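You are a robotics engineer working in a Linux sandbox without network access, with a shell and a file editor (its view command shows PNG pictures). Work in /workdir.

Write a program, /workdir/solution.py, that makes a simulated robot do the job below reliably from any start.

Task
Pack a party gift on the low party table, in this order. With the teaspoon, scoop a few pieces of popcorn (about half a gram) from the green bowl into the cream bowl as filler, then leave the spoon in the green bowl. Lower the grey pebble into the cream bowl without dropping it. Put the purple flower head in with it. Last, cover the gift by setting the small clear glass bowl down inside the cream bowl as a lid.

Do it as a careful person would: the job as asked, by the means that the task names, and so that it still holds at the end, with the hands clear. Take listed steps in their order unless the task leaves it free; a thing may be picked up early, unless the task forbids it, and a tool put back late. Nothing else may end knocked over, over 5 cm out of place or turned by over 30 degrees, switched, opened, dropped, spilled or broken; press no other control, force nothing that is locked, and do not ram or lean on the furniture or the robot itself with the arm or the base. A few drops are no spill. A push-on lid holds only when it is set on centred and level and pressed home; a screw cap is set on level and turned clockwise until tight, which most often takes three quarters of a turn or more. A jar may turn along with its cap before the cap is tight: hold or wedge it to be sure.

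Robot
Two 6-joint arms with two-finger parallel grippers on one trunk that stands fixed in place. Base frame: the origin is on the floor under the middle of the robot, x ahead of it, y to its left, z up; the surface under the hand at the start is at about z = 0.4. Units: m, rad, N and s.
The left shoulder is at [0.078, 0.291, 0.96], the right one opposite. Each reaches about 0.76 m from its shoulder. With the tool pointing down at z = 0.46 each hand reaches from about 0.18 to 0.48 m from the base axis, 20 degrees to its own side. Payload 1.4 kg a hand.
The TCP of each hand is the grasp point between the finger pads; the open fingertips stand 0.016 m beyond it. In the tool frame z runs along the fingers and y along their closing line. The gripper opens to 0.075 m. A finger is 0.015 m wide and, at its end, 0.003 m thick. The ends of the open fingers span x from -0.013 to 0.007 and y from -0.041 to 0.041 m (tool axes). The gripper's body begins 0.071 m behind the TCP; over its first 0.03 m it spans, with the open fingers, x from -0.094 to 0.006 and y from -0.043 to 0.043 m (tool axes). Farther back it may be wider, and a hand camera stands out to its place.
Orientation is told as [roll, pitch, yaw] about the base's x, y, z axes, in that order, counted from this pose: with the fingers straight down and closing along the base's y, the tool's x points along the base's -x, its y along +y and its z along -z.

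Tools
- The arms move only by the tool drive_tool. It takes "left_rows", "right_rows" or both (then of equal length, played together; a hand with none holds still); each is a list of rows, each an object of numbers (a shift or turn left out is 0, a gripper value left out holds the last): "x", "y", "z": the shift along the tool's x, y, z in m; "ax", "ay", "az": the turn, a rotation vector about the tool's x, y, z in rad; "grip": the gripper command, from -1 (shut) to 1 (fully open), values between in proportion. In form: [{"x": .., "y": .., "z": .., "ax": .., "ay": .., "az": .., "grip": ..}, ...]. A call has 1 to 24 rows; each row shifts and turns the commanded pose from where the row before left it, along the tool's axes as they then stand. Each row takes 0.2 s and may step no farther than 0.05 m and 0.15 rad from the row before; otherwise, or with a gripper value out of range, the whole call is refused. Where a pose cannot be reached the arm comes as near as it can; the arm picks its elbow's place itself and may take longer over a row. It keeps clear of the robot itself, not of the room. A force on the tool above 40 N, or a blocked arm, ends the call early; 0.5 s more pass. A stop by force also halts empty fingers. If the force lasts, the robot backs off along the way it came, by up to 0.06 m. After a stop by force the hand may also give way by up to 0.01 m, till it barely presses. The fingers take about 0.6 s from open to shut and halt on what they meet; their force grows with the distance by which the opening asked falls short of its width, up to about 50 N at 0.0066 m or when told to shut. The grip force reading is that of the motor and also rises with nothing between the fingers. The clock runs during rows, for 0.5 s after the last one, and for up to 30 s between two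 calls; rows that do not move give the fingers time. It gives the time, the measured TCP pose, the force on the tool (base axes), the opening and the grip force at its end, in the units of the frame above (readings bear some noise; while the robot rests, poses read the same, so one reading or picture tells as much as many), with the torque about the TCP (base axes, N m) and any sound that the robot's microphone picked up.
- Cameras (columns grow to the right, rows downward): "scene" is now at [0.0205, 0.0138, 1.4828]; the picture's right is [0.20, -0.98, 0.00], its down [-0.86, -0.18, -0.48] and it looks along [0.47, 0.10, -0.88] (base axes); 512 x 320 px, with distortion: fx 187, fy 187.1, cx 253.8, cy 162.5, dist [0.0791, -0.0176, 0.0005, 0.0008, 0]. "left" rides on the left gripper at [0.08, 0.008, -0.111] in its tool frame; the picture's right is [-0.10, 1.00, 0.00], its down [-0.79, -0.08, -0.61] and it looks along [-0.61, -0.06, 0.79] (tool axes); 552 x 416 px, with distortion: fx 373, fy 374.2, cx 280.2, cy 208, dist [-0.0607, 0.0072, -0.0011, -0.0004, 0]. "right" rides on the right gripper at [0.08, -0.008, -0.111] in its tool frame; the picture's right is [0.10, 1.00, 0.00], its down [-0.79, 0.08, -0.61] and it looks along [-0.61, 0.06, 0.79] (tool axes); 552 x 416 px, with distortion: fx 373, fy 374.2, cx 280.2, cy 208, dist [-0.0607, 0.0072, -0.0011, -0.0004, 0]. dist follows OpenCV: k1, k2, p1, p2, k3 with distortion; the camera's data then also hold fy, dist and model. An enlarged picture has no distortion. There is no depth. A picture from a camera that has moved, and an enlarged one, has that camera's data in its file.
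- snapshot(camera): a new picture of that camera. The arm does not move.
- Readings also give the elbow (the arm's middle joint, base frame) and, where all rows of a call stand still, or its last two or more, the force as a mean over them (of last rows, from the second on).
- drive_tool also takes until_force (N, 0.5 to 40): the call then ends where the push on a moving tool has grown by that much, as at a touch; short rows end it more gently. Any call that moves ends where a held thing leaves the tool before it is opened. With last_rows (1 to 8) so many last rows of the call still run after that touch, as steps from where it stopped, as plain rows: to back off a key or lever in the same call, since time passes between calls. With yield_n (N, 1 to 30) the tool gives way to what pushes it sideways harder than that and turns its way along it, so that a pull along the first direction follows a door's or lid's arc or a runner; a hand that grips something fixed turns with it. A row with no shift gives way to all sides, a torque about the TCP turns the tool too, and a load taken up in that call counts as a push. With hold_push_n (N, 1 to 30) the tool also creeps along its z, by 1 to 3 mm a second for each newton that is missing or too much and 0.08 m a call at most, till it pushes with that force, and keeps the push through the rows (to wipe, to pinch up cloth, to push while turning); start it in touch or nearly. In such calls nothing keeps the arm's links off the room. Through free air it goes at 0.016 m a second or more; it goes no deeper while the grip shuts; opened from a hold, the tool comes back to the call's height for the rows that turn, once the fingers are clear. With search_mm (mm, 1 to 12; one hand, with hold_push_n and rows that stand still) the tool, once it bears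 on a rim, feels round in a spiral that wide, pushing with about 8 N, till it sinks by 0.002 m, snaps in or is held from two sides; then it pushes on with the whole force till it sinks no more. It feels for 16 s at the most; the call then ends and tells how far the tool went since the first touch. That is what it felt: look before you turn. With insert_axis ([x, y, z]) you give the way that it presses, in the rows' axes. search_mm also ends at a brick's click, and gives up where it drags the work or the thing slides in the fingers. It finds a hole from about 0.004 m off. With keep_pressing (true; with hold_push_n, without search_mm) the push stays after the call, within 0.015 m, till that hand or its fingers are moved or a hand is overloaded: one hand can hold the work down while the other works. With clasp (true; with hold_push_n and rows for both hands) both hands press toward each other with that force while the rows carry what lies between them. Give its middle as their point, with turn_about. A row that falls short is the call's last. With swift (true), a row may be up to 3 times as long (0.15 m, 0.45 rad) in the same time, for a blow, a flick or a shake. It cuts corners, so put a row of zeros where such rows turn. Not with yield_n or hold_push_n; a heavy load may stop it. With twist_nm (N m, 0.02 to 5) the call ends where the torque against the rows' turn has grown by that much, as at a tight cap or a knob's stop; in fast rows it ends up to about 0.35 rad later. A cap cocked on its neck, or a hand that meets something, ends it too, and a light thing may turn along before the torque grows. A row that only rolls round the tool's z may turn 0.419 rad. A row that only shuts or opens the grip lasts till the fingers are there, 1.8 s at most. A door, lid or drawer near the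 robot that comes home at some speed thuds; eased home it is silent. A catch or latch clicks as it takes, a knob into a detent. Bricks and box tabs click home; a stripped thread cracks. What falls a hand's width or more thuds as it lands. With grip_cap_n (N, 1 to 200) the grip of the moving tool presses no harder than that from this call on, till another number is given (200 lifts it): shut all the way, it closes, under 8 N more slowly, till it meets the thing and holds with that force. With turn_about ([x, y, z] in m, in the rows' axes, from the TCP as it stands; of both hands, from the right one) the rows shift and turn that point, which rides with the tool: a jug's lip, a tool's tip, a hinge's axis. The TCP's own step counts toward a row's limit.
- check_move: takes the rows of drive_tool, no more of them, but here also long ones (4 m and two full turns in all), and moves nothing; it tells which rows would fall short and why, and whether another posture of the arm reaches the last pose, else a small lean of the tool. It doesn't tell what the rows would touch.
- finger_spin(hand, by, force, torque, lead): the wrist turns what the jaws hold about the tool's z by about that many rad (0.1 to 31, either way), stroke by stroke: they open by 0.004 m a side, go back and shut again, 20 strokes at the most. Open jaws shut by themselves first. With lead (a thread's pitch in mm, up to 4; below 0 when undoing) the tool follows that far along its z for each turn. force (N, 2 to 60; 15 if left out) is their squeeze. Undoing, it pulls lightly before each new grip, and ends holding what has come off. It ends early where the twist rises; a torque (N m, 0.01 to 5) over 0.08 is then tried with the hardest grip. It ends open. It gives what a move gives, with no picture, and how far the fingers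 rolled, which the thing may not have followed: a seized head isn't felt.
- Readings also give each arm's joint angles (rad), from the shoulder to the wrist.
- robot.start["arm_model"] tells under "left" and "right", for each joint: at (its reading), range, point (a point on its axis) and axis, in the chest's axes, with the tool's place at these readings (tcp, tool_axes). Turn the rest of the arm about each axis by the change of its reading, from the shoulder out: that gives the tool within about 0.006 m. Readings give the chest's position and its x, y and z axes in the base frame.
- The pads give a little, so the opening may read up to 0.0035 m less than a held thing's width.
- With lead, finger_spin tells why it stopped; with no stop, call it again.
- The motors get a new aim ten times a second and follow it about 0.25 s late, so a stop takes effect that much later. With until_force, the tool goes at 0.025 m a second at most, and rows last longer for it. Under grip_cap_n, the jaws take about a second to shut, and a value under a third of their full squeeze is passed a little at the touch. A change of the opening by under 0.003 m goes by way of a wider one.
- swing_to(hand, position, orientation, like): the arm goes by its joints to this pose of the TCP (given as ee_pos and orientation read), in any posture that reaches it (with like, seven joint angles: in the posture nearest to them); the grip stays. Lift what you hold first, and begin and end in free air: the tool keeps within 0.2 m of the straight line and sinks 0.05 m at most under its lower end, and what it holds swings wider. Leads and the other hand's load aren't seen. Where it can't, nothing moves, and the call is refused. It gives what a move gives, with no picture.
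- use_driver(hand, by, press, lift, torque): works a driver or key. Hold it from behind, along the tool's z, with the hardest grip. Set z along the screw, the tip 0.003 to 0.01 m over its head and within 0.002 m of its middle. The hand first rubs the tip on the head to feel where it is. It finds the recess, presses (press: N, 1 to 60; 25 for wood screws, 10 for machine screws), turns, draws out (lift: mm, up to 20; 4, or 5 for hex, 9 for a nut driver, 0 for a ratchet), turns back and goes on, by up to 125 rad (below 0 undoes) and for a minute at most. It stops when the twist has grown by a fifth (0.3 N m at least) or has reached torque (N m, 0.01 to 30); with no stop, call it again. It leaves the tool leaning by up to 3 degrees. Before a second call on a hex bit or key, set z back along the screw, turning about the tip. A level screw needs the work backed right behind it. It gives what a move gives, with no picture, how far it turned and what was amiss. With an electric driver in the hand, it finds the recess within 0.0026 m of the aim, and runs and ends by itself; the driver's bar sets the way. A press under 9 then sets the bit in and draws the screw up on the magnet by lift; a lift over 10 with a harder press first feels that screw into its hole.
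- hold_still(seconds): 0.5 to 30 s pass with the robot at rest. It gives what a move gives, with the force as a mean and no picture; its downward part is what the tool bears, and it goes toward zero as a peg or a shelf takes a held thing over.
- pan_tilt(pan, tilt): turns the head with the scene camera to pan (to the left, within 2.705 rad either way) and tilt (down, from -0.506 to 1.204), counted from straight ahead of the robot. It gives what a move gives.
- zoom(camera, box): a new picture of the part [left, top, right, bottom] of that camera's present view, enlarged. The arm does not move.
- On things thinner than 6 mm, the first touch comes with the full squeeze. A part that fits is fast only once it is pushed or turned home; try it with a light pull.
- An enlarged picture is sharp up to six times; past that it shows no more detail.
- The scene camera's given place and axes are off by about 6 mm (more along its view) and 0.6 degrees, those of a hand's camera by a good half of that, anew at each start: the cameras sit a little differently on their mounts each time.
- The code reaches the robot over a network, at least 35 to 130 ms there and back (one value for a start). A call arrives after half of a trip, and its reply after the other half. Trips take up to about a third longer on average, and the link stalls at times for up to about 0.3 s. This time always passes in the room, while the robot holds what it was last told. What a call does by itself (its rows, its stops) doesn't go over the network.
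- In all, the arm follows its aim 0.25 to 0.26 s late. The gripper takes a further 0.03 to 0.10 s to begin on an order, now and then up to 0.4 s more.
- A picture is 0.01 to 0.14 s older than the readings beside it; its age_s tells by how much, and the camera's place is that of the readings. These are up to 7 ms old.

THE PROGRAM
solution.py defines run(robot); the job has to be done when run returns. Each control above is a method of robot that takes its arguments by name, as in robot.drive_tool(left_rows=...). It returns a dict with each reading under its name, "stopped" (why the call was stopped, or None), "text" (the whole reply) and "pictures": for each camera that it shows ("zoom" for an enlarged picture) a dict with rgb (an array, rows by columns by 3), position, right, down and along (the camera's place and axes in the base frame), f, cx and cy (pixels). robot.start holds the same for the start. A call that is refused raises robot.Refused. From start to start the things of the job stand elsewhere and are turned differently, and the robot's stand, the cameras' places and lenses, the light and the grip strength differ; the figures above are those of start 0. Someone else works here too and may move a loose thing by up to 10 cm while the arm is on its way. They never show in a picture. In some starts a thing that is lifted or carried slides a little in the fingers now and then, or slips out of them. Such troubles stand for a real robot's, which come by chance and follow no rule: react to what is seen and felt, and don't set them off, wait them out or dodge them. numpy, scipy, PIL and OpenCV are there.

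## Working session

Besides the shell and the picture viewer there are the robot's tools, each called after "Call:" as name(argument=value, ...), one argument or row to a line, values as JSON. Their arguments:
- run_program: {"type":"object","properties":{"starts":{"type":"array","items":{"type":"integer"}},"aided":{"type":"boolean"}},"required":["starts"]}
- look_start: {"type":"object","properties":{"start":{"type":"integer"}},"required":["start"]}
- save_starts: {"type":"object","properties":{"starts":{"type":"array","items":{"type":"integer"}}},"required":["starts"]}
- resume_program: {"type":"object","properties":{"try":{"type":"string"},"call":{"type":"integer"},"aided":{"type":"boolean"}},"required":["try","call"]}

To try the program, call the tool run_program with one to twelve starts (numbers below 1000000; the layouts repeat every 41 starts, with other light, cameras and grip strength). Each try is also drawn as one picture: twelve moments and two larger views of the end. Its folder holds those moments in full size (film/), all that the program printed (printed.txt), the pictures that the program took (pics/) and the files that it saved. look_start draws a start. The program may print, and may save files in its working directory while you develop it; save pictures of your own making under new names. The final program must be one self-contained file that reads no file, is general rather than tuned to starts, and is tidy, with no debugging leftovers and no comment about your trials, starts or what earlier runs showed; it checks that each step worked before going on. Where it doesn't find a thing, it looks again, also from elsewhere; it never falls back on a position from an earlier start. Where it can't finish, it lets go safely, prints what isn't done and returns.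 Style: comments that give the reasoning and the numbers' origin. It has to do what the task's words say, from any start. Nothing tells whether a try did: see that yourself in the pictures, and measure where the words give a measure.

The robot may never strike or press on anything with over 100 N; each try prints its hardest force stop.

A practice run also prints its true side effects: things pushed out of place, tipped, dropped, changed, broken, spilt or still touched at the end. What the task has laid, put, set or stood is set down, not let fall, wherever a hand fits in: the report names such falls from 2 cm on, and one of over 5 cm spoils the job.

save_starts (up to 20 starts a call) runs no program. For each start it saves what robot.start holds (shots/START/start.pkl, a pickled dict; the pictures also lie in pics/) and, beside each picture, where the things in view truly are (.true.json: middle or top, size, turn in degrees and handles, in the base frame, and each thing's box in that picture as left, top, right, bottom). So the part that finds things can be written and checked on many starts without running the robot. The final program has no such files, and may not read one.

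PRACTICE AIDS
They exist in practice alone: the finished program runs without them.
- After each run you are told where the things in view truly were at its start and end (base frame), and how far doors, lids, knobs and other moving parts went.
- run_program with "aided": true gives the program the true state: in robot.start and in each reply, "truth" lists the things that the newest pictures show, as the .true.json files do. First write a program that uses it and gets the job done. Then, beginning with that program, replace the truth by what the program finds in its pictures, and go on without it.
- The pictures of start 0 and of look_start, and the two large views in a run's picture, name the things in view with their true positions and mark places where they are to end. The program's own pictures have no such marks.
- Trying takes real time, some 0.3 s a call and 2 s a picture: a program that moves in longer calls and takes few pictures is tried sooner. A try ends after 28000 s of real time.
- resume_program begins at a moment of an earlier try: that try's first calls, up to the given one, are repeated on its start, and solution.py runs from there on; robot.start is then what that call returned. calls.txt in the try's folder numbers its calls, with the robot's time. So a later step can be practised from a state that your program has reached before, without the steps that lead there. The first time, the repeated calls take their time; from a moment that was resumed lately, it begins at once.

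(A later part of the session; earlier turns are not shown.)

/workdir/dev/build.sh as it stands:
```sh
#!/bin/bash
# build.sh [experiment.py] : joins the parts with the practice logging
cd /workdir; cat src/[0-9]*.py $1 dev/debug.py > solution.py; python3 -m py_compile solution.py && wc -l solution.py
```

```bash
cd /workdir; cat src/70_spoon.py
```

```text
# --------------------------------------------------------------------------- the spoon

SPOON_TIP = SPOON_LINE[0] * [1, 0, 1]
HOLD_AT = -15 * MM  # 85 mm from the tip: the fingers stay above the rim, the handle is 6 mm wide
SPOON_GAP = 22 * MM  # by which the fingers are wider than the spoon as they go down around it


def spoon_section(along):
    """The spoon's width and height at these places along it."""
    return (np.interp(along, SPOON_LINE[::-1, X], SPOON_LINE[::-1, k]) * f
            for k, f in ((Y, 2), (Z, 1)))


def spoon_grasps(along, lean, spin=0.0, tilt=0.0):
    """Grasps across the spoon, leaning toward its tip, with the fingertips on the table."""
    along = along + 0 * lean
    _, height = spoon_section(along)
    return pinch(turn(X, tilt) @ aimed(0.0, lean, spin), 28 * MM, np.c_[along, 0 * along, height])


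# The grasps that scoop: the hand leans forward, so it stands upright when the spoon dips.
SCOOPING_LEANS = np.arange(20, 41, 5) * DEG
SCOOPING_GRASPS = spoon_grasps(HOLD_AT, SCOOPING_LEANS)
# The frame on the handle where they hold it, and how far it may be from its place there.
PINCH_POINT = shift(HOLD_AT, 0, 7.5 * MM) @ turn(Y, -9.5 * DEG)
IN_PINCH = np.array([4 * MM, 0.7 * MM, 2 * MM, 20 * DEG, 2 * DEG, 0.5 * DEG])
FLAT_PINCH = 4.9 * MM  # the fingers read 5.4-6 mm on a flat handle, and less as it rolls
HANDLE = HandleLook(PINCH_POINT)


def flatten_spoon(hand):
    """Press the handle's flat end onto the table with the nearly shut fingers.

    Once moved, the spoon tends to rest on the side of its cup, rolled by up to 20
    degrees. A pinch keeps that roll, and from there the spoon creeps onto its edge.
    """
    lean, spin = grid(np.arange(-45, 46, 15) * DEG, [0, np.pi])
    press = best_grasp(hand, "spoon", spoon_grasps(-50 * MM, lean, spin),
                       0.3 * abs(lean - 30 * DEG) + 0.1 * spin, 2 * MM)
    if press is not None:
        touch_down(hand, "spoon", press, 2 * MM)
        hand.rise(10 * MM, step=3 * MM)


def pinch_spoon(hand, grasp):
    if "spoon" in hand.world.handled:
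        flatten_spoon(hand)
    width, _ = spoon_section(grasp[X, 3])
    touch_down(hand, "spoon", grasp, width + SPOON_GAP)
    take(hand, "spoon", grasp, 200, 0.6 * width, width + 8 * MM)  # rolled on edge it is 2 mm


def look_at_hold(hand):
    """Look how the spoon sits in the fingers, and give the angle by which it is rolled.

    The handle's end curves up, so a roll bends its outline; over bare paper that tells the
    roll to 5 degrees. The end's place tells how far the spoon has slid along.
    """
    world = hand.world
    start = world.where("spoon") @ PINCH_POINT
    sighting = HANDLE.trace(world.view(hand.side), start, IN_PINCH)
    if not sighting or sighting.share * sighting.shown < 0.4:
        return 0.0
    slide, _, _, roll, _, _ = six_of(np.linalg.inv(start) @ sighting.pose)
    held = hand.held() @ PINCH_POINT @ shift(slide) @ np.linalg.inv(PINCH_POINT)
    world.belief.put("spoon", held, IN_HAND, hand.side)
    return abs(roll)


def moves_to_go(hand, poses, grasps):
    """For these poses of the spoon, how many more moves (3 at most) it takes till it can scoop.

    One move leads from a pose to another if the arm reaches the same grasp in both.
    """
    poses = shift(z=-5 * MM) @ poses[:, None]
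    pinchable = hand.reserve(poses @ grasps) > 0.03
    arrived, count = hand.reserve(poses @ SCOOPING_GRASPS[1:4]).max(-1) > 0.05, 0
    for _ in range(3):
        count = count + ~arrived
        arrived = arrived | pinchable @ pinchable[arrived].any(0)
    return count


def shifting_plan(hand):
    """The tool's way, from a grasp on, that brings the spoon to lie better for the hand.

    Best is with the tip pointing away from the shoulder, well within reach. The wrist
    may not turn far enough for that at once, so a move toward it counts too.
    Gives None if no part of the spoon can be pinched.
    """
    world = hand.world
    spoon = world.where("spoon")
    radius, aside, swing = grid(np.arange(0.38, 0.49, 0.025), np.arange(-0.2, 0.21, 0.05),
                                np.arange(-200, 201, 20) * DEG)
    way = outward(hand, place_of(spoon)) + aside
    step = hand.chain.base[:2] + radius[:, None] * np.c_[np.cos(way), np.sin(way)] - spoon[:2, 3]
    part, length = np.linspace(0, 1, 7), np.linalg.norm(step, axis=1)
    moves = shift(step[:, :1] * part, step[:, 1:] * part) @ spoon @ turn(Z, swing[:, None] * part)
    points = apply(moves, SKINS["spoon"][::4])
    # 45 mm beside the spoon are for the hand that takes it again.
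    free = ((world.inland(points[:, -1]).min(-1) > 15 * MM) & (world.room(points).min(-1) > 10 * MM)
            & (world.room(points[:, -1] + [0, 0, 0.05]) > 45 * MM)
            & ((abs(swing) > 0) | (length > 20 * MM)))
    askew = abs(wrap(bearing(moves[:, -1, :3, X]) - way))
    move_cost = (0.2 * askew + 0.1 * abs(swing) + 4 * length)[free]

    along, lean, spin, tilt = grid(
        MM * np.array([-42, -15, 0, 12, 47]), np.arange(-45, 46, 15) * DEG, [0, np.pi],
        np.array([-14, 0, 14]) * DEG)
    grasps = spoon_grasps(along, lean, spin, tilt)
    to_go = moves_to_go(hand, moves[free, -1], grasps[tilt == 0])
    move_cost += 3 * to_go + (to_go > 0) * (askew + 10 * radius)[free]
    # The handle's end is too thin, and the cup too wide, for a tilted pinch.
    usable = ((tilt == 0) | (abs(along) < 20 * MM)) & (
        hand.reserve(shift(z=-5 * MM) @ spoon @ grasps) > 0)
    grasp_cost = 2 * abs(tilt) + 0.3 * abs(lean) + 12 * abs(along)
    ways = (moves[free, None] @ grasps[usable, None]).reshape(-1, len(part), 4, 4)
    best = choose(hand, ways, (move_cost[:, None] + grasp_cost[usable]).ravel(), 50 * MM)
    return None if best is None else ways[best]


def has_spoon(world, bowl):
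    """Look with the head whether the spoon lies in this bowl."""
    if "spoon" not in world.handled or not world.stands("spoon"):
        return False
    park(world.hands["right"])
    view = world.view("scene", world.place(bowl) + [0, 0, 0.04], 0.24)
    pose = spoon_on_rim(view, world.place(bowl)) if world.see(view, bowl) else None
    if pose is not None:
        world.belief.put("spoon", pose, IN_BOWL)
    return pose is not None


def lift_out_spoon(hand):
    """Take the spoon out of a bowl into which it has slipped."""
    opening = 20 * MM
    grasp = best_grasp(hand, "spoon", SCOOPING_GRASPS, abs(SCOOPING_LEANS - 30 * DEG), opening,
                       least_room=-2 * MM)
    if grasp is None:
        raise Trouble("the spoon lies out of reach in a bowl")
    goal, source = hand.world.where("spoon") @ grasp, hand.source
    hand.grip(opening)
    hand.travel(shift(z=HOVER) @ goal)
    sink_to(hand, goal, above=0)
    take(hand, "spoon", grasp, 200, 1.5 * MM, 14 * MM)
    hand.source = source  # its place on the table
    hand.rise(HOVER, step=8 * MM)


def take_spoon(hand):
    """Take the spoon by its handle, after shifting and turning it on the table if need be."""
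    if any(has_spoon(hand.world, bowl) for bowl in BOWLS):
        return lift_out_spoon(hand)
    tolerance = 13 * DEG
    for _ in range(8):
        inspect(hand, "spoon")
        grasp = best_grasp(hand, "spoon", SCOOPING_GRASPS, abs(SCOOPING_LEANS - 30 * DEG), 30 * MM)
        if grasp is not None:
            pinch_spoon(hand, grasp)
            hand.rise(30 * MM)
            if look_at_hold(hand) < tolerance and hand.opening > FLAT_PINCH:
                return
            set_down(hand, hand.source)
            tolerance += 7 * DEG  # glare can feign a roll, and a slightly rolled spoon still scoops
            continue
        spoon, way = hand.world.where("spoon"), shifting_plan(hand)
        if way is None:
            draw_in(hand, "spoon", np.array([SPOON_CUP, SPOON_LINE[-3] * [1, 0, 1]]))
        else:
            pinch_spoon(hand, np.linalg.inv(spoon) @ way[0])
            hand.follow(shift(z=8 * MM) @ way[1:], step=12 * MM)
            hand.feel_down(20 * MM)
            let_go(hand, SPOON_GAP)
    raise Trouble("the spoon cannot be brought to lie well")


# --------------------------------------------------------------------------- the popcorn

# The arm cannot weigh so little, so the pieces are counted. A bowlful of 36 has 7 g,
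# which is 0.19 g a piece: three come nearest to half a gram.
PIECES = 3

# Ways in a bowl, by the tip's place from its foot (ahead, up; mm) and the dip in degrees.
# The tip dives into the heap, runs 4 mm over the floor and climbs the far wall, which keeps the
# pieces on the spoon while it levels. Each dip is the least at which the handle clears the rim.
DIVE = [(-8, 75, 49), (-8, 28, 49), (-5, 9, 49), (10, 8, 44), (26, 9, 38)]
SCOOP = DIVE + [(38, 14, 32), (47, 23, 26), (54, 35, 19), (59, 48, 13), (61, 62, 7), (55, 72, 5),
                (35, 60, 15), (35, 105, -5)]  # the last nod sheds what hangs over the cup's edge
LAY_DOWN = DIVE + [(28, 8, 34)]  # the handle ends 2 mm over the rim
LEVEL = -5 * DEG  # the dip at which the cup's edge is level


def way_in_green(hand, waypoints, heap=None):
    """The tool's poses along these waypoints, in the direction that suits the arm best.

    The pieces do not roll back into the lane that a scoop has cleared. So heap, a view of
    the bowl, is used to take a full one.
    """
    bowl = hand.world.place("green bowl")
    heading, roll, aside = (a[:, None] for a in grid(
        np.arange(-120, 121, 10) * DEG, np.arange(-24, 25, 12) * DEG, MM * np.array([-10, 0, 10])))
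    ahead, up, dip = (np.array(waypoints) * [MM, MM, DEG]).T
    lane = shift(*bowl) @ turn(Z, outward(hand, bowl) + heading) @ shift(0, aside)
    spoon = (lane @ shift(ahead, 0, up) @ turn(Y, dip) @ turn(X, roll * ramp(dip, 0, 49 * DEG))
             @ shift(*-SPOON_TIP))
    cost = (0.2 * abs(heading - 0.8) + abs(roll) + 15 * abs(aside))[:, 0]
    if heap:
        swept = apply(lane[:, 0], box(range(0, 41, 4), range(-10, 11, 4), [15]))
        cost -= 2 * np.nan_to_num(heap.sample(popcorn_in_green(heap), heap.pixels(swept))).mean(-1)
    return best_way(hand, spoon @ np.linalg.inv(hand.held()), cost, hand.opening)


def go_through_green(hand, waypoints, heap=None):
    hand.travel(way_in_green(hand, waypoints, heap)[0])
    if not has_stayed(hand, "green bowl"):
        raise Trouble("the green bowl is not where it was")
    look_at_hold(hand)
    way = way_in_green(hand, waypoints, heap)
    hand.follow(way[:2], step=10 * MM)
    hand.settle(way[1])
    hand.follow(way[2:], step=4 * MM, swing=2.5 * DEG, touching=True)


def carry_level(hand, pose):
    hand.move(pose, step=12 * MM, swing=3 * DEG)


def tip_back(hand, dip):
    """Dip the spoon over the green bowl (degrees), so that the topmost pieces fall back."""
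    way = way_in_green(hand, [(35, 105, -5), (25, 50, dip), (35, 105, -5)])
    carry_level(hand, way[0])
    hand.follow(way[1:], step=8 * MM, swing=4 * DEG)


def showing_pose(hand):
    """The spoon level over the green bowl's far edge: there the head sees it against the paper."""
    bowl, eye = hand.world.place("green bowl"), place_of(hand.world.mounts["scene"])
    heading = np.arange(60, 121, 10) * DEG
    cup = shift(*bowl) @ turn(Z, bearing(bowl - eye)) @ shift(50 * MM, 0, 0.135)
    spoon = cup @ turn(Z, heading) @ turn(Y, LEVEL) @ shift(*-SPOON_CUP)
    tools = spoon @ np.linalg.inv(hand.held())
    return best_way(hand, tools[:, None], abs(heading - 95 * DEG), hand.opening)[0]


def pouring_way(hand):
    """Tool poses from a level spoon over the cream bowl to one tipped by 68 degrees or more.

    The pieces are rough and cling up to about 55 degrees. The spoon goes down toward
    the far wall before it rolls, so that they fall a short way and stay together there.
    """
    bowl = hand.world.place("cream bowl")
    choices = grid(np.arange(-100, 121, 20) * DEG, np.array([0, 45]) * DEG,
                   np.array([8, 20, 32]) * MM, np.array([0, 22]) * MM,
                   np.array([30, 42, 58, 75]) * MM,
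                   np.arange(10, 71, 10) * DEG, np.arange(-80, 81, 10) * DEG)
    steep = abs(np.arccos(np.prod(np.cos(choices[-2:]), 0)) - 73 * DEG) < 5 * DEG
    heading, swing, ahead, short, up, dip, roll = (choice[steep, None] for choice in choices)
    sunk, rolled = np.array([[0, 0.4, 0.7, 0.9, 1], [0, 0, 0.2, 0.6, 1]])
    cup = (shift(*bowl) @ turn(Z, outward(hand, bowl)) @ shift(-short) @ turn(Z, heading)
           @ shift(ahead - 20 * MM * (1 - sunk**2), 0, 0.1 + sunk * (up - 0.1))
           @ turn(Z, swing * (1 - rolled)) @ turn(Y, LEVEL + sunk**2 * (dip - LEVEL))
           @ turn(X, roll * rolled))
    # Pieces may ride on the very edge of the cup. The bowl's rim is at 66 mm, and would catch them.
    riders = apart(apply(cup, box([-15, 25], [-17, 17], [14])), bowl).max((1, 2))
    cost = (15 * up + 0.2 * swing + 0.1 * abs(heading - 0.7))[:, 0] - 10 * apart(
        place_of(cup[:, -1]), bowl) + 200 * np.maximum(riders - 46 * MM, 0)
    tools = cup @ shift(*-SPOON_CUP) @ np.linalg.inv(hand.held())
    return best_way(hand, tools, cost, hand.opening, hand.load(), least_room=4 * MM)


def pour(hand):
    for _ in range(3):
        carry_level(hand, pouring_way(hand)[0])
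        if has_stayed(hand, "cream bowl"):
            way = pouring_way(hand)
            carry_level(hand, way[0])
            hand.follow(way[1:], step=8 * MM, swing=5 * DEG)
            return hand.follow(way[-2::-1], step=15 * MM)
    raise Trouble("the cream bowl is not where it was")


def view_of_cream(world):
    view = world.view("scene", world.place("cream bowl") + [0, 0, 0.03], 0.2)
    if not world.see(view, "cream bowl"):
        search(world, "cream bowl")
        raise Trouble("the cream bowl is not where it was")
    return view


def popcorn_in_cream(world):
    return pieces_in_bowl(view_of_cream(world), world.place("cream bowl"))


def popcorn_on_spoon(hand):
    world = hand.world
    carry_level(hand, showing_pose(hand))
    cup = apply(world.where("spoon"), SPOON_CUP[None])[0]
    return pieces_on_spoon(world.view("scene", cup, 0.15), cup)


def spoonful(hand, most):
    """Scoop, and tip back what is too much. Tells whether one to most pieces are on the spoon."""
    world = hand.world
    go_through_green(hand, SCOOP, world.view("scene", world.place("green bowl"), 0.2))
    count = len(popcorn_on_spoon(hand))
    for dip in (32, 41, 49):
        if count > most:
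            tip_back(hand, dip)
            count = len(popcorn_on_spoon(hand))
    return 0 < count <= most


def scoop_popcorn(world):
    """Bring spoonfuls until the head counts enough pieces in the cream bowl."""
    hand = world.hands["right"]
    park(world.hands["left"])
    if not hand.holds:
        take_spoon(hand)
    hand.travel(showing_pose(hand))
    for scoops in range(12):
        count = len(popcorn_in_cream(world))
        if count > PIECES:
            print(f"The cream bowl has {count} pieces of popcorn instead of {PIECES}.")
        if count >= PIECES:
            return
        if hand.opening < FLAT_PINCH:
            break
        # If so many scoops have not done it, a gleam on the spoon may count as one piece too many.
        if spoonful(hand, PIECES - count + (scoops >= 8)):
            pour(hand)
            carry_level(hand, showing_pose(hand))
    set_down(hand, hand.source)  # to be taken afresh
    raise Trouble("the spoon does not bring enough popcorn")


def leave_spoon(world):
    hand = world.hands["right"]
    if has_spoon(world, "green bowl"):
        return
    if not hand.holds:
        take_spoon(hand)
    go_through_green(hand, LAY_DOWN)
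    let_go(hand, 16 * MM)
    if not has_spoon(world, "green bowl"):
        raise Trouble("the spoon is not in the green bowl")
```

```bash
cd /workdir; cat src/80_gift.py; cat dev/debug.py
```

```text
# --------------------------------------------------------------------------- the gift

CREAM = VESSELS["cream bowl"]
PEBBLE_ASIDE = 10 * MM  # from the bowl's middle: the flower then has room beside it


def is_in_cream(hand, name, within):
    """Look from close by whether a thing lies in the cream bowl, that near its middle."""
    inspect(hand, name)
    return apart(hand.world.place(name), hand.world.place("cream bowl")) < within


def has_flower(hand):
    """Look with the head for purple in the cream bowl: on its edge the flower still shows 5 cm2."""
    park(hand)
    view = view_of_cream(hand.world)
    spots = box(range(-55, 56, 2), range(-55, 56, 2), [30])
    spots = spots[apart(spots, [0, 0]) < 55 * MM] + hand.world.place("cream bowl")
    purple = view.sample(LOOKS["flower"].likeness(view), view.pixels(spots))
    return np.nansum(purple) * (2 * MM) ** 2 > 250 * MM**2


def over_cream(hand, plan):
    """Carry the load over the cream bowl, and look. plan gives the tool's pose for setting it in.

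    The fingers stop over the bowl's middle: the glass's cut foot then hides none of the rim.
    """
    def hover():
        pose = plan()
        lift = CLEAR - apply(pose, np.r_[hand.load(), fingertips(np.eye(4), WIDEST)])[:, Z].min()
        above = shift(*(hand.world.place("cream bowl") - place_of(pose))[:2], lift) @ pose
        hand.travel(hand.within_reach(above), step=20 * MM, swing=6 * DEG)
        return pose

    for _ in range(3):
        hover()
        if has_stayed(hand, "cream bowl"):
            break
    else:
        search(hand.world, "cream bowl")
    return hover()  # the look may have changed the plan, even by half a turn


def take_pebble(hand):
    """Across its width, with the fingers' ends 6 mm under its waist."""
    inspect(hand, "pebble")
    yaw, lean, tilt = grid(np.array([-15, 0, 15, 165, 180, 195]) * DEG,
                           np.arange(-30, 46, 7.5) * DEG, np.arange(-30, 31, 10) * DEG)
    waist, opening = PEBBLE_SIZE * [0, 0, 0.5], PEBBLE_SIZE[Y] + 17 * MM
    grasps = pinch(turn(Z, yaw) @ turn(X, tilt) @ aimed(0.0, lean), PEBBLE_SIZE[Y], waist,
                   5 * MM - abs(np.sin(tilt)) * PEBBLE_SIZE[Y] / 2)
    # A grasp is the better, the more ways there are to lay the pebble in the cream bowl with it.
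    ends = shift(*hand.world.place("cream bowl")) @ turn(Z, np.arange(0, 360, 15) * DEG)
    ways = np.sum(hand.reserve(ends @ grasps[:, None]) > 0.01, axis=1)
    cost = abs(np.sin(yaw)) + 2 * abs(tilt) + 0.5 * abs(lean - 25 * DEG) + 3 / (ways + 0.5)
    grasp = best_grasp(hand, "pebble", grasps, cost, opening, least_room=-3 * MM)
    if grasp is None:
        raise Trouble("the pebble is out of reach")
    touch_down(hand, "pebble", grasp, opening)
    take(hand, "pebble", grasp, 20, 30 * MM, 48 * MM)


def pebble_place(hand, pieces):
    """The tool's pose for setting the pebble on the bowl's floor, clear of the popcorn.

    pieces are counted from the bowl's foot.
    """
    yaw, aside, ahead = grid(np.arange(0, 360, 10) * DEG,
                             np.array([-1, -0.6, 0.6, 1]) * PEBBLE_ASIDE, np.array([-6, 0, 6]) * MM)
    poses = turn(Z, yaw) @ shift(ahead, aside, BOWL_FLOOR)
    local = apply(np.linalg.inv(poses), pieces)[..., :2]
    under_pebble = 1 - np.linalg.norm(local / (PEBBLE_SIZE + PIECE_SIZE)[:2] * 2, axis=-1)
    flower = np.c_[0 * aside, -np.sign(aside) * (PEBBLE_SIZE[Y] / 2 + PETAL_TIPS[0])]
    under_flower = 1 - apart(local, flower[:, None]) / (PETAL_TIPS[0] + PIECE_SIZE[X] / 2)
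    cost = ((4 * np.maximum(under_pebble, 0) + 0.5 * np.maximum(under_flower, 0)).sum(1)
            - 60 * abs(aside) + 20 * abs(ahead))
    tools = shift(*hand.world.place("cream bowl")) @ poses @ np.linalg.inv(hand.held())
    return best_way(hand, raised(tools, 0, HOVER), cost, hand.opening + 6 * MM,
                    least_room=-3 * MM)[0]


def lower_pebble(world):
    hand = world.hands["left"]
    park(world.hands["right"])
    park(hand)
    pieces = popcorn_in_cream(world) - world.place("cream bowl")
    if not hand.holds:
        take_pebble(hand)
    hand.rise(HOVER, step=10 * MM)
    sink_to(hand, over_cream(hand, lambda: pebble_place(hand, pieces)), above=6 * MM)
    if not hand.feel_down(20 * MM):
        raise Trouble("the pebble did not come to rest")
    let_go(hand, 10 * MM)
    if not is_in_cream(hand, "pebble", within=55 * MM):
        raise Trouble("the pebble is not in the cream bowl")


def take_glass(hand):
    """By its wall, one finger inside and one outside: at 126 mm it is too wide for the hand."""
    inspect(hand, "glass bowl")
    aside, spin = grid(np.arange(-90, 91, 10) * DEG, np.array([-90, 90]) * DEG)
    way = outward(hand, hand.world.place("glass bowl")) + aside
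    # The fingers lean as the wall does, so that the glass stays level, and end 15 mm under the rim.
    grasps = (turn(Z, way) @ shift(-54 * MM, 0, 25 * MM) @ aimed(0.0, 23 * DEG, spin)
              @ shift(z=-16 * MM))
    grasp = best_grasp(hand, "glass bowl", grasps, 0.3 * abs(aside) + 0.01 * spin, 28 * MM,
                       ignore=["glass bowl"])
    if grasp is None:
        raise Trouble("the glass bowl is out of reach")
    come_down(hand, "glass bowl", grasp, 28 * MM)
    take(hand, "glass bowl", grasp, 200, 1.5 * MM, 8 * MM)


def off_lane(hand, flowers, things):
    """How far each of the things is from the lane that the hand needs to each of the flowers.

    Far out the hand lies flat, and takes up 20 cm from the flower toward the shoulder.
    A bowl 12 cm off that line is well out of its way.
    """
    lanes = apply(shift(*flowers.T) @ turn(Z, outward(hand, flowers)),
                  np.outer(np.linspace(-0.2, 0, 21), [1, 0, 0]))
    return np.minimum(apart(lanes[:, :, None], things).min(1), 0.12)


def spots_for_glass(hand):
    """The places near the glass that have bare paper for its foot, and room for its rim."""
    world, glass = hand.world, hand.world.place("glass bowl")
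    park(hand)
    view = world.view("scene", glass, 0.45)
    spots = glass + np.transpose(grid(np.arange(-8, 4), np.arange(-15, 16), [0])) * 10 * MM
    foot = spots[:, None] + np.r_[ring(20 * MM, 0, 8), ring(40 * MM, 0, 24)]
    bare = view.sample(cv2.medianBlur(view.bare(), 5), view.pixels(foot)) > 0.5
    bare |= (apart(foot, glass) < 80 * MM) | (apart(foot, world.place("flower")) < 35 * MM)
    room = world.room(spots[:, None] + SKINS["glass bowl"], ["glass bowl"])
    return spots[bare.all(1) & ((room > 8 * MM) | (apart(spots, glass) < 5 * MM))]


def rake_flower(hand, goal):
    """Draw the flower to goal with the foot of the held glass, which reaches 5 cm past the fingers.

    The foot is tipped over the flower's far edge, so that it hooks and need not rely on friction.
    """
    flower = hand.world.place("flower")
    aside, pitch, yaw = grid(np.arange(-30, 31, 10) * DEG, np.arange(0, 21, 2.5) * DEG,
                             np.arange(0, 360, 10) * DEG)
    glass = (turn(Z, bearing(flower - goal) + aside) @ shift(PETAL_TIPS[0] + 8 * MM, 0, 3 * MM)
             @ turn(Y, pitch) @ shift(-GLASS_WALL[0, 0]) @ turn(Z, yaw))
    ends = shift(*np.transpose([flower, goal, flower + [0, 0, HOVER]]))
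    way = best_way(hand, ends @ (glass @ np.linalg.inv(hand.held()))[:, None],
                   0.5 * abs(aside) - 3 * pitch, hand.opening, hand.load())
    hand.travel(way[2], step=20 * MM, swing=6 * DEG)
    sink_to(hand, way[0], above=14 * MM)
    hand.feel_down(26 * MM)
    hand.move(shift(*goal - flower) @ hand.aimed_pose(), step=5 * MM, touching=True)
    hand.rise(HOVER, step=8 * MM)
    hand.world.settle("flower", shift(*goal))


def make_way(hand):
    """Bring the flower within reach, and the glass out of the hand's way to it."""
    world = hand.world
    spots = spots_for_glass(hand)
    take_glass(hand)
    for _ in range(3):
        flower = world.place("flower")
        if apart(flower, hand.chain.base) < 0.5:  # the arm can grasp it up to 0.505 m
            break
        way = outward(hand, flower) + np.arange(-8, 9) * DEG
        goals = np.c_[hand.chain.base[:2] + 0.48 * np.c_[np.cos(way), np.sin(way)], TABLE + 0 * way]
        merit = (off_lane(hand, goals, spots).max(1)
                 + off_lane(hand, goals, world.place("cream bowl"))[:, 0]
                 + np.minimum(world.inland(goals), 0.05) - 0.2 * apart(goals, flower))
        rake_flower(hand, goals[merit.argmax()])
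        hand.travel(shift(-0.12) @ hand.pose(), step=20 * MM, swing=6 * DEG)
        if not world.see(world.view("scene", flower, 0.35), "flower"):
            break
    merit = (off_lane(hand, world.place("flower")[None], spots)[0]
             - 0.1 * apart(spots, spots.mean(0)))
    poses = shift(*spots[merit.argmax()]) @ turn(Z, np.arange(0, 360, 5) * DEG)
    tools = poses @ np.linalg.inv(hand.held())
    change = np.linalg.norm(hand.posture(tools) - hand.joints, axis=-1)
    set_down(hand, best_way(hand, raised(tools, 0, -5 * MM), change, 28 * MM)[0] @ hand.held())


def take_flower(hand):
    """Across its middle, with 4 N: it is soft, and weighs next to nothing."""
    world, opening = hand.world, FLOWER_SIZE[Y] + 20 * MM
    for _ in range(3):
        inspect(hand, "flower")
        aside, lean = grid(np.arange(-90, 91, 15) * DEG, np.arange(10, 46, 5) * DEG)
        way = outward(hand, world.place("flower")) + aside
        # It is the low, rear corner of a leaning finger that has to meet the flower's middle.
        grasps = turn(Z, way) @ shift(7 * MM * np.tan(lean)) @ pinch(
            aimed(0.0, lean), opening, FLOWER_SIZE * [0, 0, 0.5])
        grasp = best_grasp(hand, "flower", grasps, 0.3 * abs(aside) + 0.3 * abs(lean - 25 * DEG),
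                           opening, least_room=4 * MM)
        if grasp is not None:
            touch_down(hand, "flower", grasp, opening)
            hand.rise(2 * MM)  # the paper would hold back fingers that shut so gently
            return take(hand, "flower", grasp, 4, 30 * MM, 54 * MM)
        make_way(hand)
    raise Trouble("the flower is out of reach")


def filling(world, points, pieces):
    """The height of what lies under points in the cream bowl, or within 2 mm of that."""
    bowl = world.place("cream bowl")
    height = bowl[Z] + CREAM.inside(apart(points, bowl) + 2 * MM)
    domes = [(world.where("pebble"), PEBBLE_SIZE)]
    domes += [(shift(*bowl + [*piece[:2], CREAM.inside(apart(piece, [0, 0]))]), PIECE_SIZE)
              for piece in pieces]
    for pose, size in domes:
        local = apply(np.linalg.inv(pose), points)[..., :2] / (size[:2] / 2 + 2 * MM)
        dome = 1 - np.sum(local**2, -1)
        top = pose[Z, 3] + size[Z] / 2 * (1 + np.sqrt(np.maximum(dome, 0)))
        height = np.where(dome > 0, np.maximum(height, top), height)
    return height


def flower_place(hand, pieces):
    """The tool's pose for leaving the flower as low as it goes: on the slope beside the pebble."""
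    world, opening = hand.world, hand.opening + 8 * MM
    side, radius, tilt, yaw = grid(np.arange(0, 360, 15) * DEG, MM * np.array([30, 34]),
                                   np.array([0, 12, 24, 36]) * DEG, np.arange(0, 360, 20) * DEG)
    poses = (shift(*world.place("cream bowl")) @ turn(Z, side) @ shift(radius) @ turn(Y, -tilt)
             @ turn(Z, yaw - side))
    tools = poses @ np.linalg.inv(hand.held())
    points = np.concatenate([apply(poses, SKINS["flower"]), fingertips(tools, opening)], 1)
    lift = (filling(world, points, pieces) - points[..., Z]).max(-1) + 1 * MM
    # What counts most is what lies under its middle, for there it sinks when it is let go.
    under = filling(world, points[:, :16], pieces).mean(-1) - poses[:, Z, 3]
    return best_way(hand, raised(shift(z=lift) @ tools, 0, HOVER), 150 * under + 50 * lift, opening,
                    least_room=0)[0]


def put_flower(world):
    hand = world.hands["left"]
    if has_flower(hand):
        return
    pieces = popcorn_in_cream(world) - world.place("cream bowl")
    if not hand.holds:
        take_flower(hand)
    sink_to(hand, over_cream(hand, lambda: flower_place(hand, pieces)), above=0)
    let_go(hand, 10 * MM)
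    if not has_flower(hand):
        raise Trouble("the flower is not in the cream bowl")


def lid_place(hand):
    """The tool's pose for setting the glass on the pebble, in the middle of the cream bowl."""
    world = hand.world
    foot = world.ground("glass bowl", world.place("cream bowl"))
    tools = turn(Z, np.arange(0, 360, 10) * DEG) @ np.linalg.inv(hand.held())
    # There are 7 mm between the two bowls all round; the outer finger gets 3 mm more.
    tools = shift(*(foot - place_of(tools) * [1, 1, 0] * 3 / 60).T) @ tools
    change = np.linalg.norm(hand.posture(tools) - hand.joints, axis=-1)
    return best_way(hand, raised(tools, 0, HOVER), 0.2 * change, 0, least_room=-5 * MM)[0]


def set_lid(world):
    hand = world.hands["left"]
    if not hand.holds:
        take_glass(hand)
    sink_to(hand, over_cream(hand, lambda: lid_place(hand)), above=10 * MM)
    if not hand.feel_down(24 * MM):
        raise Trouble("the glass bowl did not come to rest")
    let_go(hand, 9 * MM)
    if not is_in_cream(hand, "glass bowl", within=20 * MM):
        raise Trouble("the glass bowl is not inside the cream bowl")
    park(hand)
# ---- practice only: logging
import pickle, time, traceback
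np.set_printoptions(precision=1, suppress=True, linewidth=200)
_LOG = open('log.txt', 'w'); _REC = []; _DRV = []; _W = [None]
def say(*a):
    print('%6.1f' % (_W[0].reading['time_s'] if _W[0] else 0), *a, file=_LOG, flush=True)
def true_poses(truth):
    out={}; B=[t for t in truth if t['name']=='snack bowl']
    names={'teaspoon':'spoon','painted pebble':'pebble','fresh flower head':'flower','glass rinse bowl':'glass bowl'}
    for t in truth:
        n=names.get(t['name'])
        if t['name']=='snack bowl' and len(B)==2: n='green bowl' if t['centre'][1]==min(b['centre'][1] for b in B) else 'cream bowl'
        if n: out[n]=shift(t['centre'][0],t['centre'][1],t['foot_top_z'][0])@turn(Z,t['yaw']*DEG)
    return out
_init = World.__init__
def _i(self, robot):
    _init(self, robot); _W[0] = self; self.truth = robot.start.get('truth'); self.tag = ''; self.npic = 0
World.__init__ = _i
_call = World.call
def _c(self, control, **a):
    r = _call(self, control, **a); b = self.belief
    if control == 'drive_tool': _DRV.append((a, self.joints, {k: v for k, v in r.items() if k.endswith(('_pos', 'orientation', 'force', 'time_s', 'stopped', 'width'))}))
    if r.get('pictures'):
        self.truth = r.get('truth'); self.npic += 1
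        _REC.append(dict(cam=a['camera'], pic=list(r['pictures'].values())[0], joints=self.joints, openings=self.openings, truth=self.truth, tag=self.tag or '/'.join(_STACK[-2:]), papers=list(self.papers[a['camera']]), t=self.reading['time_s'],
                         mean=b.mean.copy(), cov=b.cov.astype('f4'), anchor=dict(b.anchor), holder=dict(b.holder), mounts=dict(self.mounts)))
        say('PIC', len(_REC) - 1, a['camera'], _REC[-1]['tag'])
    odd = [k for k in r if ' ' in k and not k.endswith(('joint angles', 'mean force')) and k not in ('chest position', 'chest axes', 'head pan, tilt', 'stops so far') and 'joints allow' not in k and 'it has an f' not in k]
    if odd or r.get('stopped'): say('ODD', control, r.get('stopped'), {k: r[k] for k in odd})
    return r
World.call = _c
_play = Hand.play
def _p(self, postures, touching=False):
    try: _play(self, postures, touching)
    finally:
        want = self.chain.forward(np.array(postures[-1])); got = self.chain.forward(self.joints)
        say(self.side[0], 'T' if touching else ' ', 'n%d' % len(postures), 'at', place_of(self.pose()) * 1e3, 'err', (place_of(got) - place_of(want)) * 1e3, 'dq', np.nan_to_num(np.round((self.joints - postures[-1]) * 1e3)).astype(int), 'F', np.array(self.world.reading[self.side + '_ft_force']), 'w %.1f' % (self.opening * 1e3))
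Hand.play = _p
_grip = Hand.grip
def _g(self, opening, force=200):
    w = _grip(self, opening, force); say(self.side[0], 'grip %.0f cap %s -> %.1f' % (opening * 1e3, force, w * 1e3), self.world.reading[self.side + '_gripper_force']); return w
Hand.grip = _g
_learn = World.learn
def _l(self, name, s):
    v = s.view; before = np.linalg.inv(v.pose()) @ self.belief.thing(name, v.joints)
    ok = _learn(self, name, s); after = np.linalg.inv(v.pose()) @ self.belief.thing(name, v.joints); d = six_of(np.linalg.inv(before) @ after)
    say('  learn', name, 'ok' if ok else 'REJ', 'shown %.2f share %.2f' % (s.shown, s.share), 'd', d[:3] * 1e3, d[3:] / DEG, '->', self.place(name) * 1e3, '%.0f' % (bearing(self.where(name)[:3, 0]) / DEG))
    return ok
World.learn = _l
_STACK = []
def _wrap(name):
    f = globals()[name]
    def g(*a, **k):
        _STACK.append(name); say('>>', name, *[x for x in a if isinstance(x, str)])
        try:
            r = f(*a, **k)
            if name.startswith('popcorn_'): say('COUNT', name, len(r))
            if name == 'look_at_hold':
                h = a[0]; t = [t for t in _W[0].truth or [] if t['name'] == 'teaspoon']; P = _W[0].where('spoon')
                say('ROLL %.0f' % (r / DEG), 'x %.0f' % (np.linalg.inv(h.held())[X, 3] * 1e3), *(['tilt %d/%.0f' % (t[0]['tilt'], np.arccos(P[2, 2]) / DEG)] if t and P[2, 2] > 0.85 else []))
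            if name == 'flower_place':
                P = r @ a[0].held(); say('PLAN flower r %.0f tilt %.0f z %.0f' % (apart(place_of(P), _W[0].place('cream bowl')) * 1e3, np.arccos(P[2, 2]) / DEG, P[2, 3] * 1e3 - 400), (place_of(P) - _W[0].place('cream bowl')) * 1e3)
            if name == 'has_stayed' and not r: say('NOT STAYED')
            return r
        except Trouble as e: say('TROUBLE', name, e); raise
        finally: _STACK.pop()
    g.__name__ = name; globals()[name] = g
for _n in 'tip_back has_flower flower_place flatten_spoon set_down give_up look_at_hold find_things search calibrate inspect has_stayed take_spoon pinch_spoon shifting_plan go_through_green pour popcorn_in_cream popcorn_on_spoon scoop_popcorn leave_spoon make_way rake_flower take_pebble lower_pebble draw_in take_flower put_flower take_glass set_lid over_cream is_in_cream has_spoon lift_out_spoon recover let_go'.split():
    if _n in globals(): _wrap(_n)
STEPS = [(globals()[f.__name__], t) for f, t in STEPS]
_feel = Hand.feel_down
def _f(self, *a, **k):
    r = _feel(self, *a, **k); say('TOUCH', r, 'tip %.1f' % ((fingertips(self.pose(), self.opening)[:, Z].min() - TABLE) * 1e3), 'load %.1f' % ((apply(self.pose(), self.load())[:, Z].min() - TABLE) * 1e3) if self.holds else ''); return r
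Hand.feel_down = _f
_view = World.view
_NAMES = {'spoon': 'teaspoon', 'pebble': 'painted pebble', 'flower': 'fresh flower head', 'glass bowl': 'glass rinse bowl'}
def _v(self, *a, **k):
    v = _view(self, *a, **k)
    for h in self.hands.values():
        for t in (self.truth or []):
            if h.holds and t['name'] == _NAMES.get(h.holds):
                P = self.where(h.holds); T = true_poses(self.truth); off = next((place_of(T[b]) - self.place(b) for b in BOWLS[::-1] if b in T), np.zeros(3))
                say('HELD', h.holds, 'true-believed', (np.array(t['centre']) - off - apply(P, np.array([[0, 0, t['size'][2] / 2]]))[0]) * 1e3, 'yaw', t['yaw'], '%.0f' % (bearing(P[:3, 0]) / DEG), 'tilt', t['tilt'], '%.0f' % (np.arccos(min(P[2, 2], 1)) / DEG), 'w %.1f' % (h.opening * 1e3))
    return v
World.view = _v
ATTEMPTS = 1 if "spill" in globals() else 3
_run = run
def run(robot):
    try:
        _run(robot); w = _W[0]; w.tag = 'END'; w.view("scene", w.place("cream bowl") + [0, 0, 0.03], 0.3)
    except Exception:
        say(traceback.format_exc()); print("CRASH", traceback.format_exc()[-120:])
    finally: pickle.dump((robot.start, _REC), open('log.pkl', 'wb')); pickle.dump(_DRV, open('drv.pkl', 'wb'))
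```

```bash
cd /workdir; dev/build.sh; python3 -c "print([41*(3100+7*i)+l for i,l in enumerate([15,26,27,28,29,30,31,32,33,34,35,36])])"
```

```text
2334 solution.py
[127115, 127413, 127701, 127989, 128277, 128565, 128853, 129141, 129429, 129717, 130005, 130293]
```

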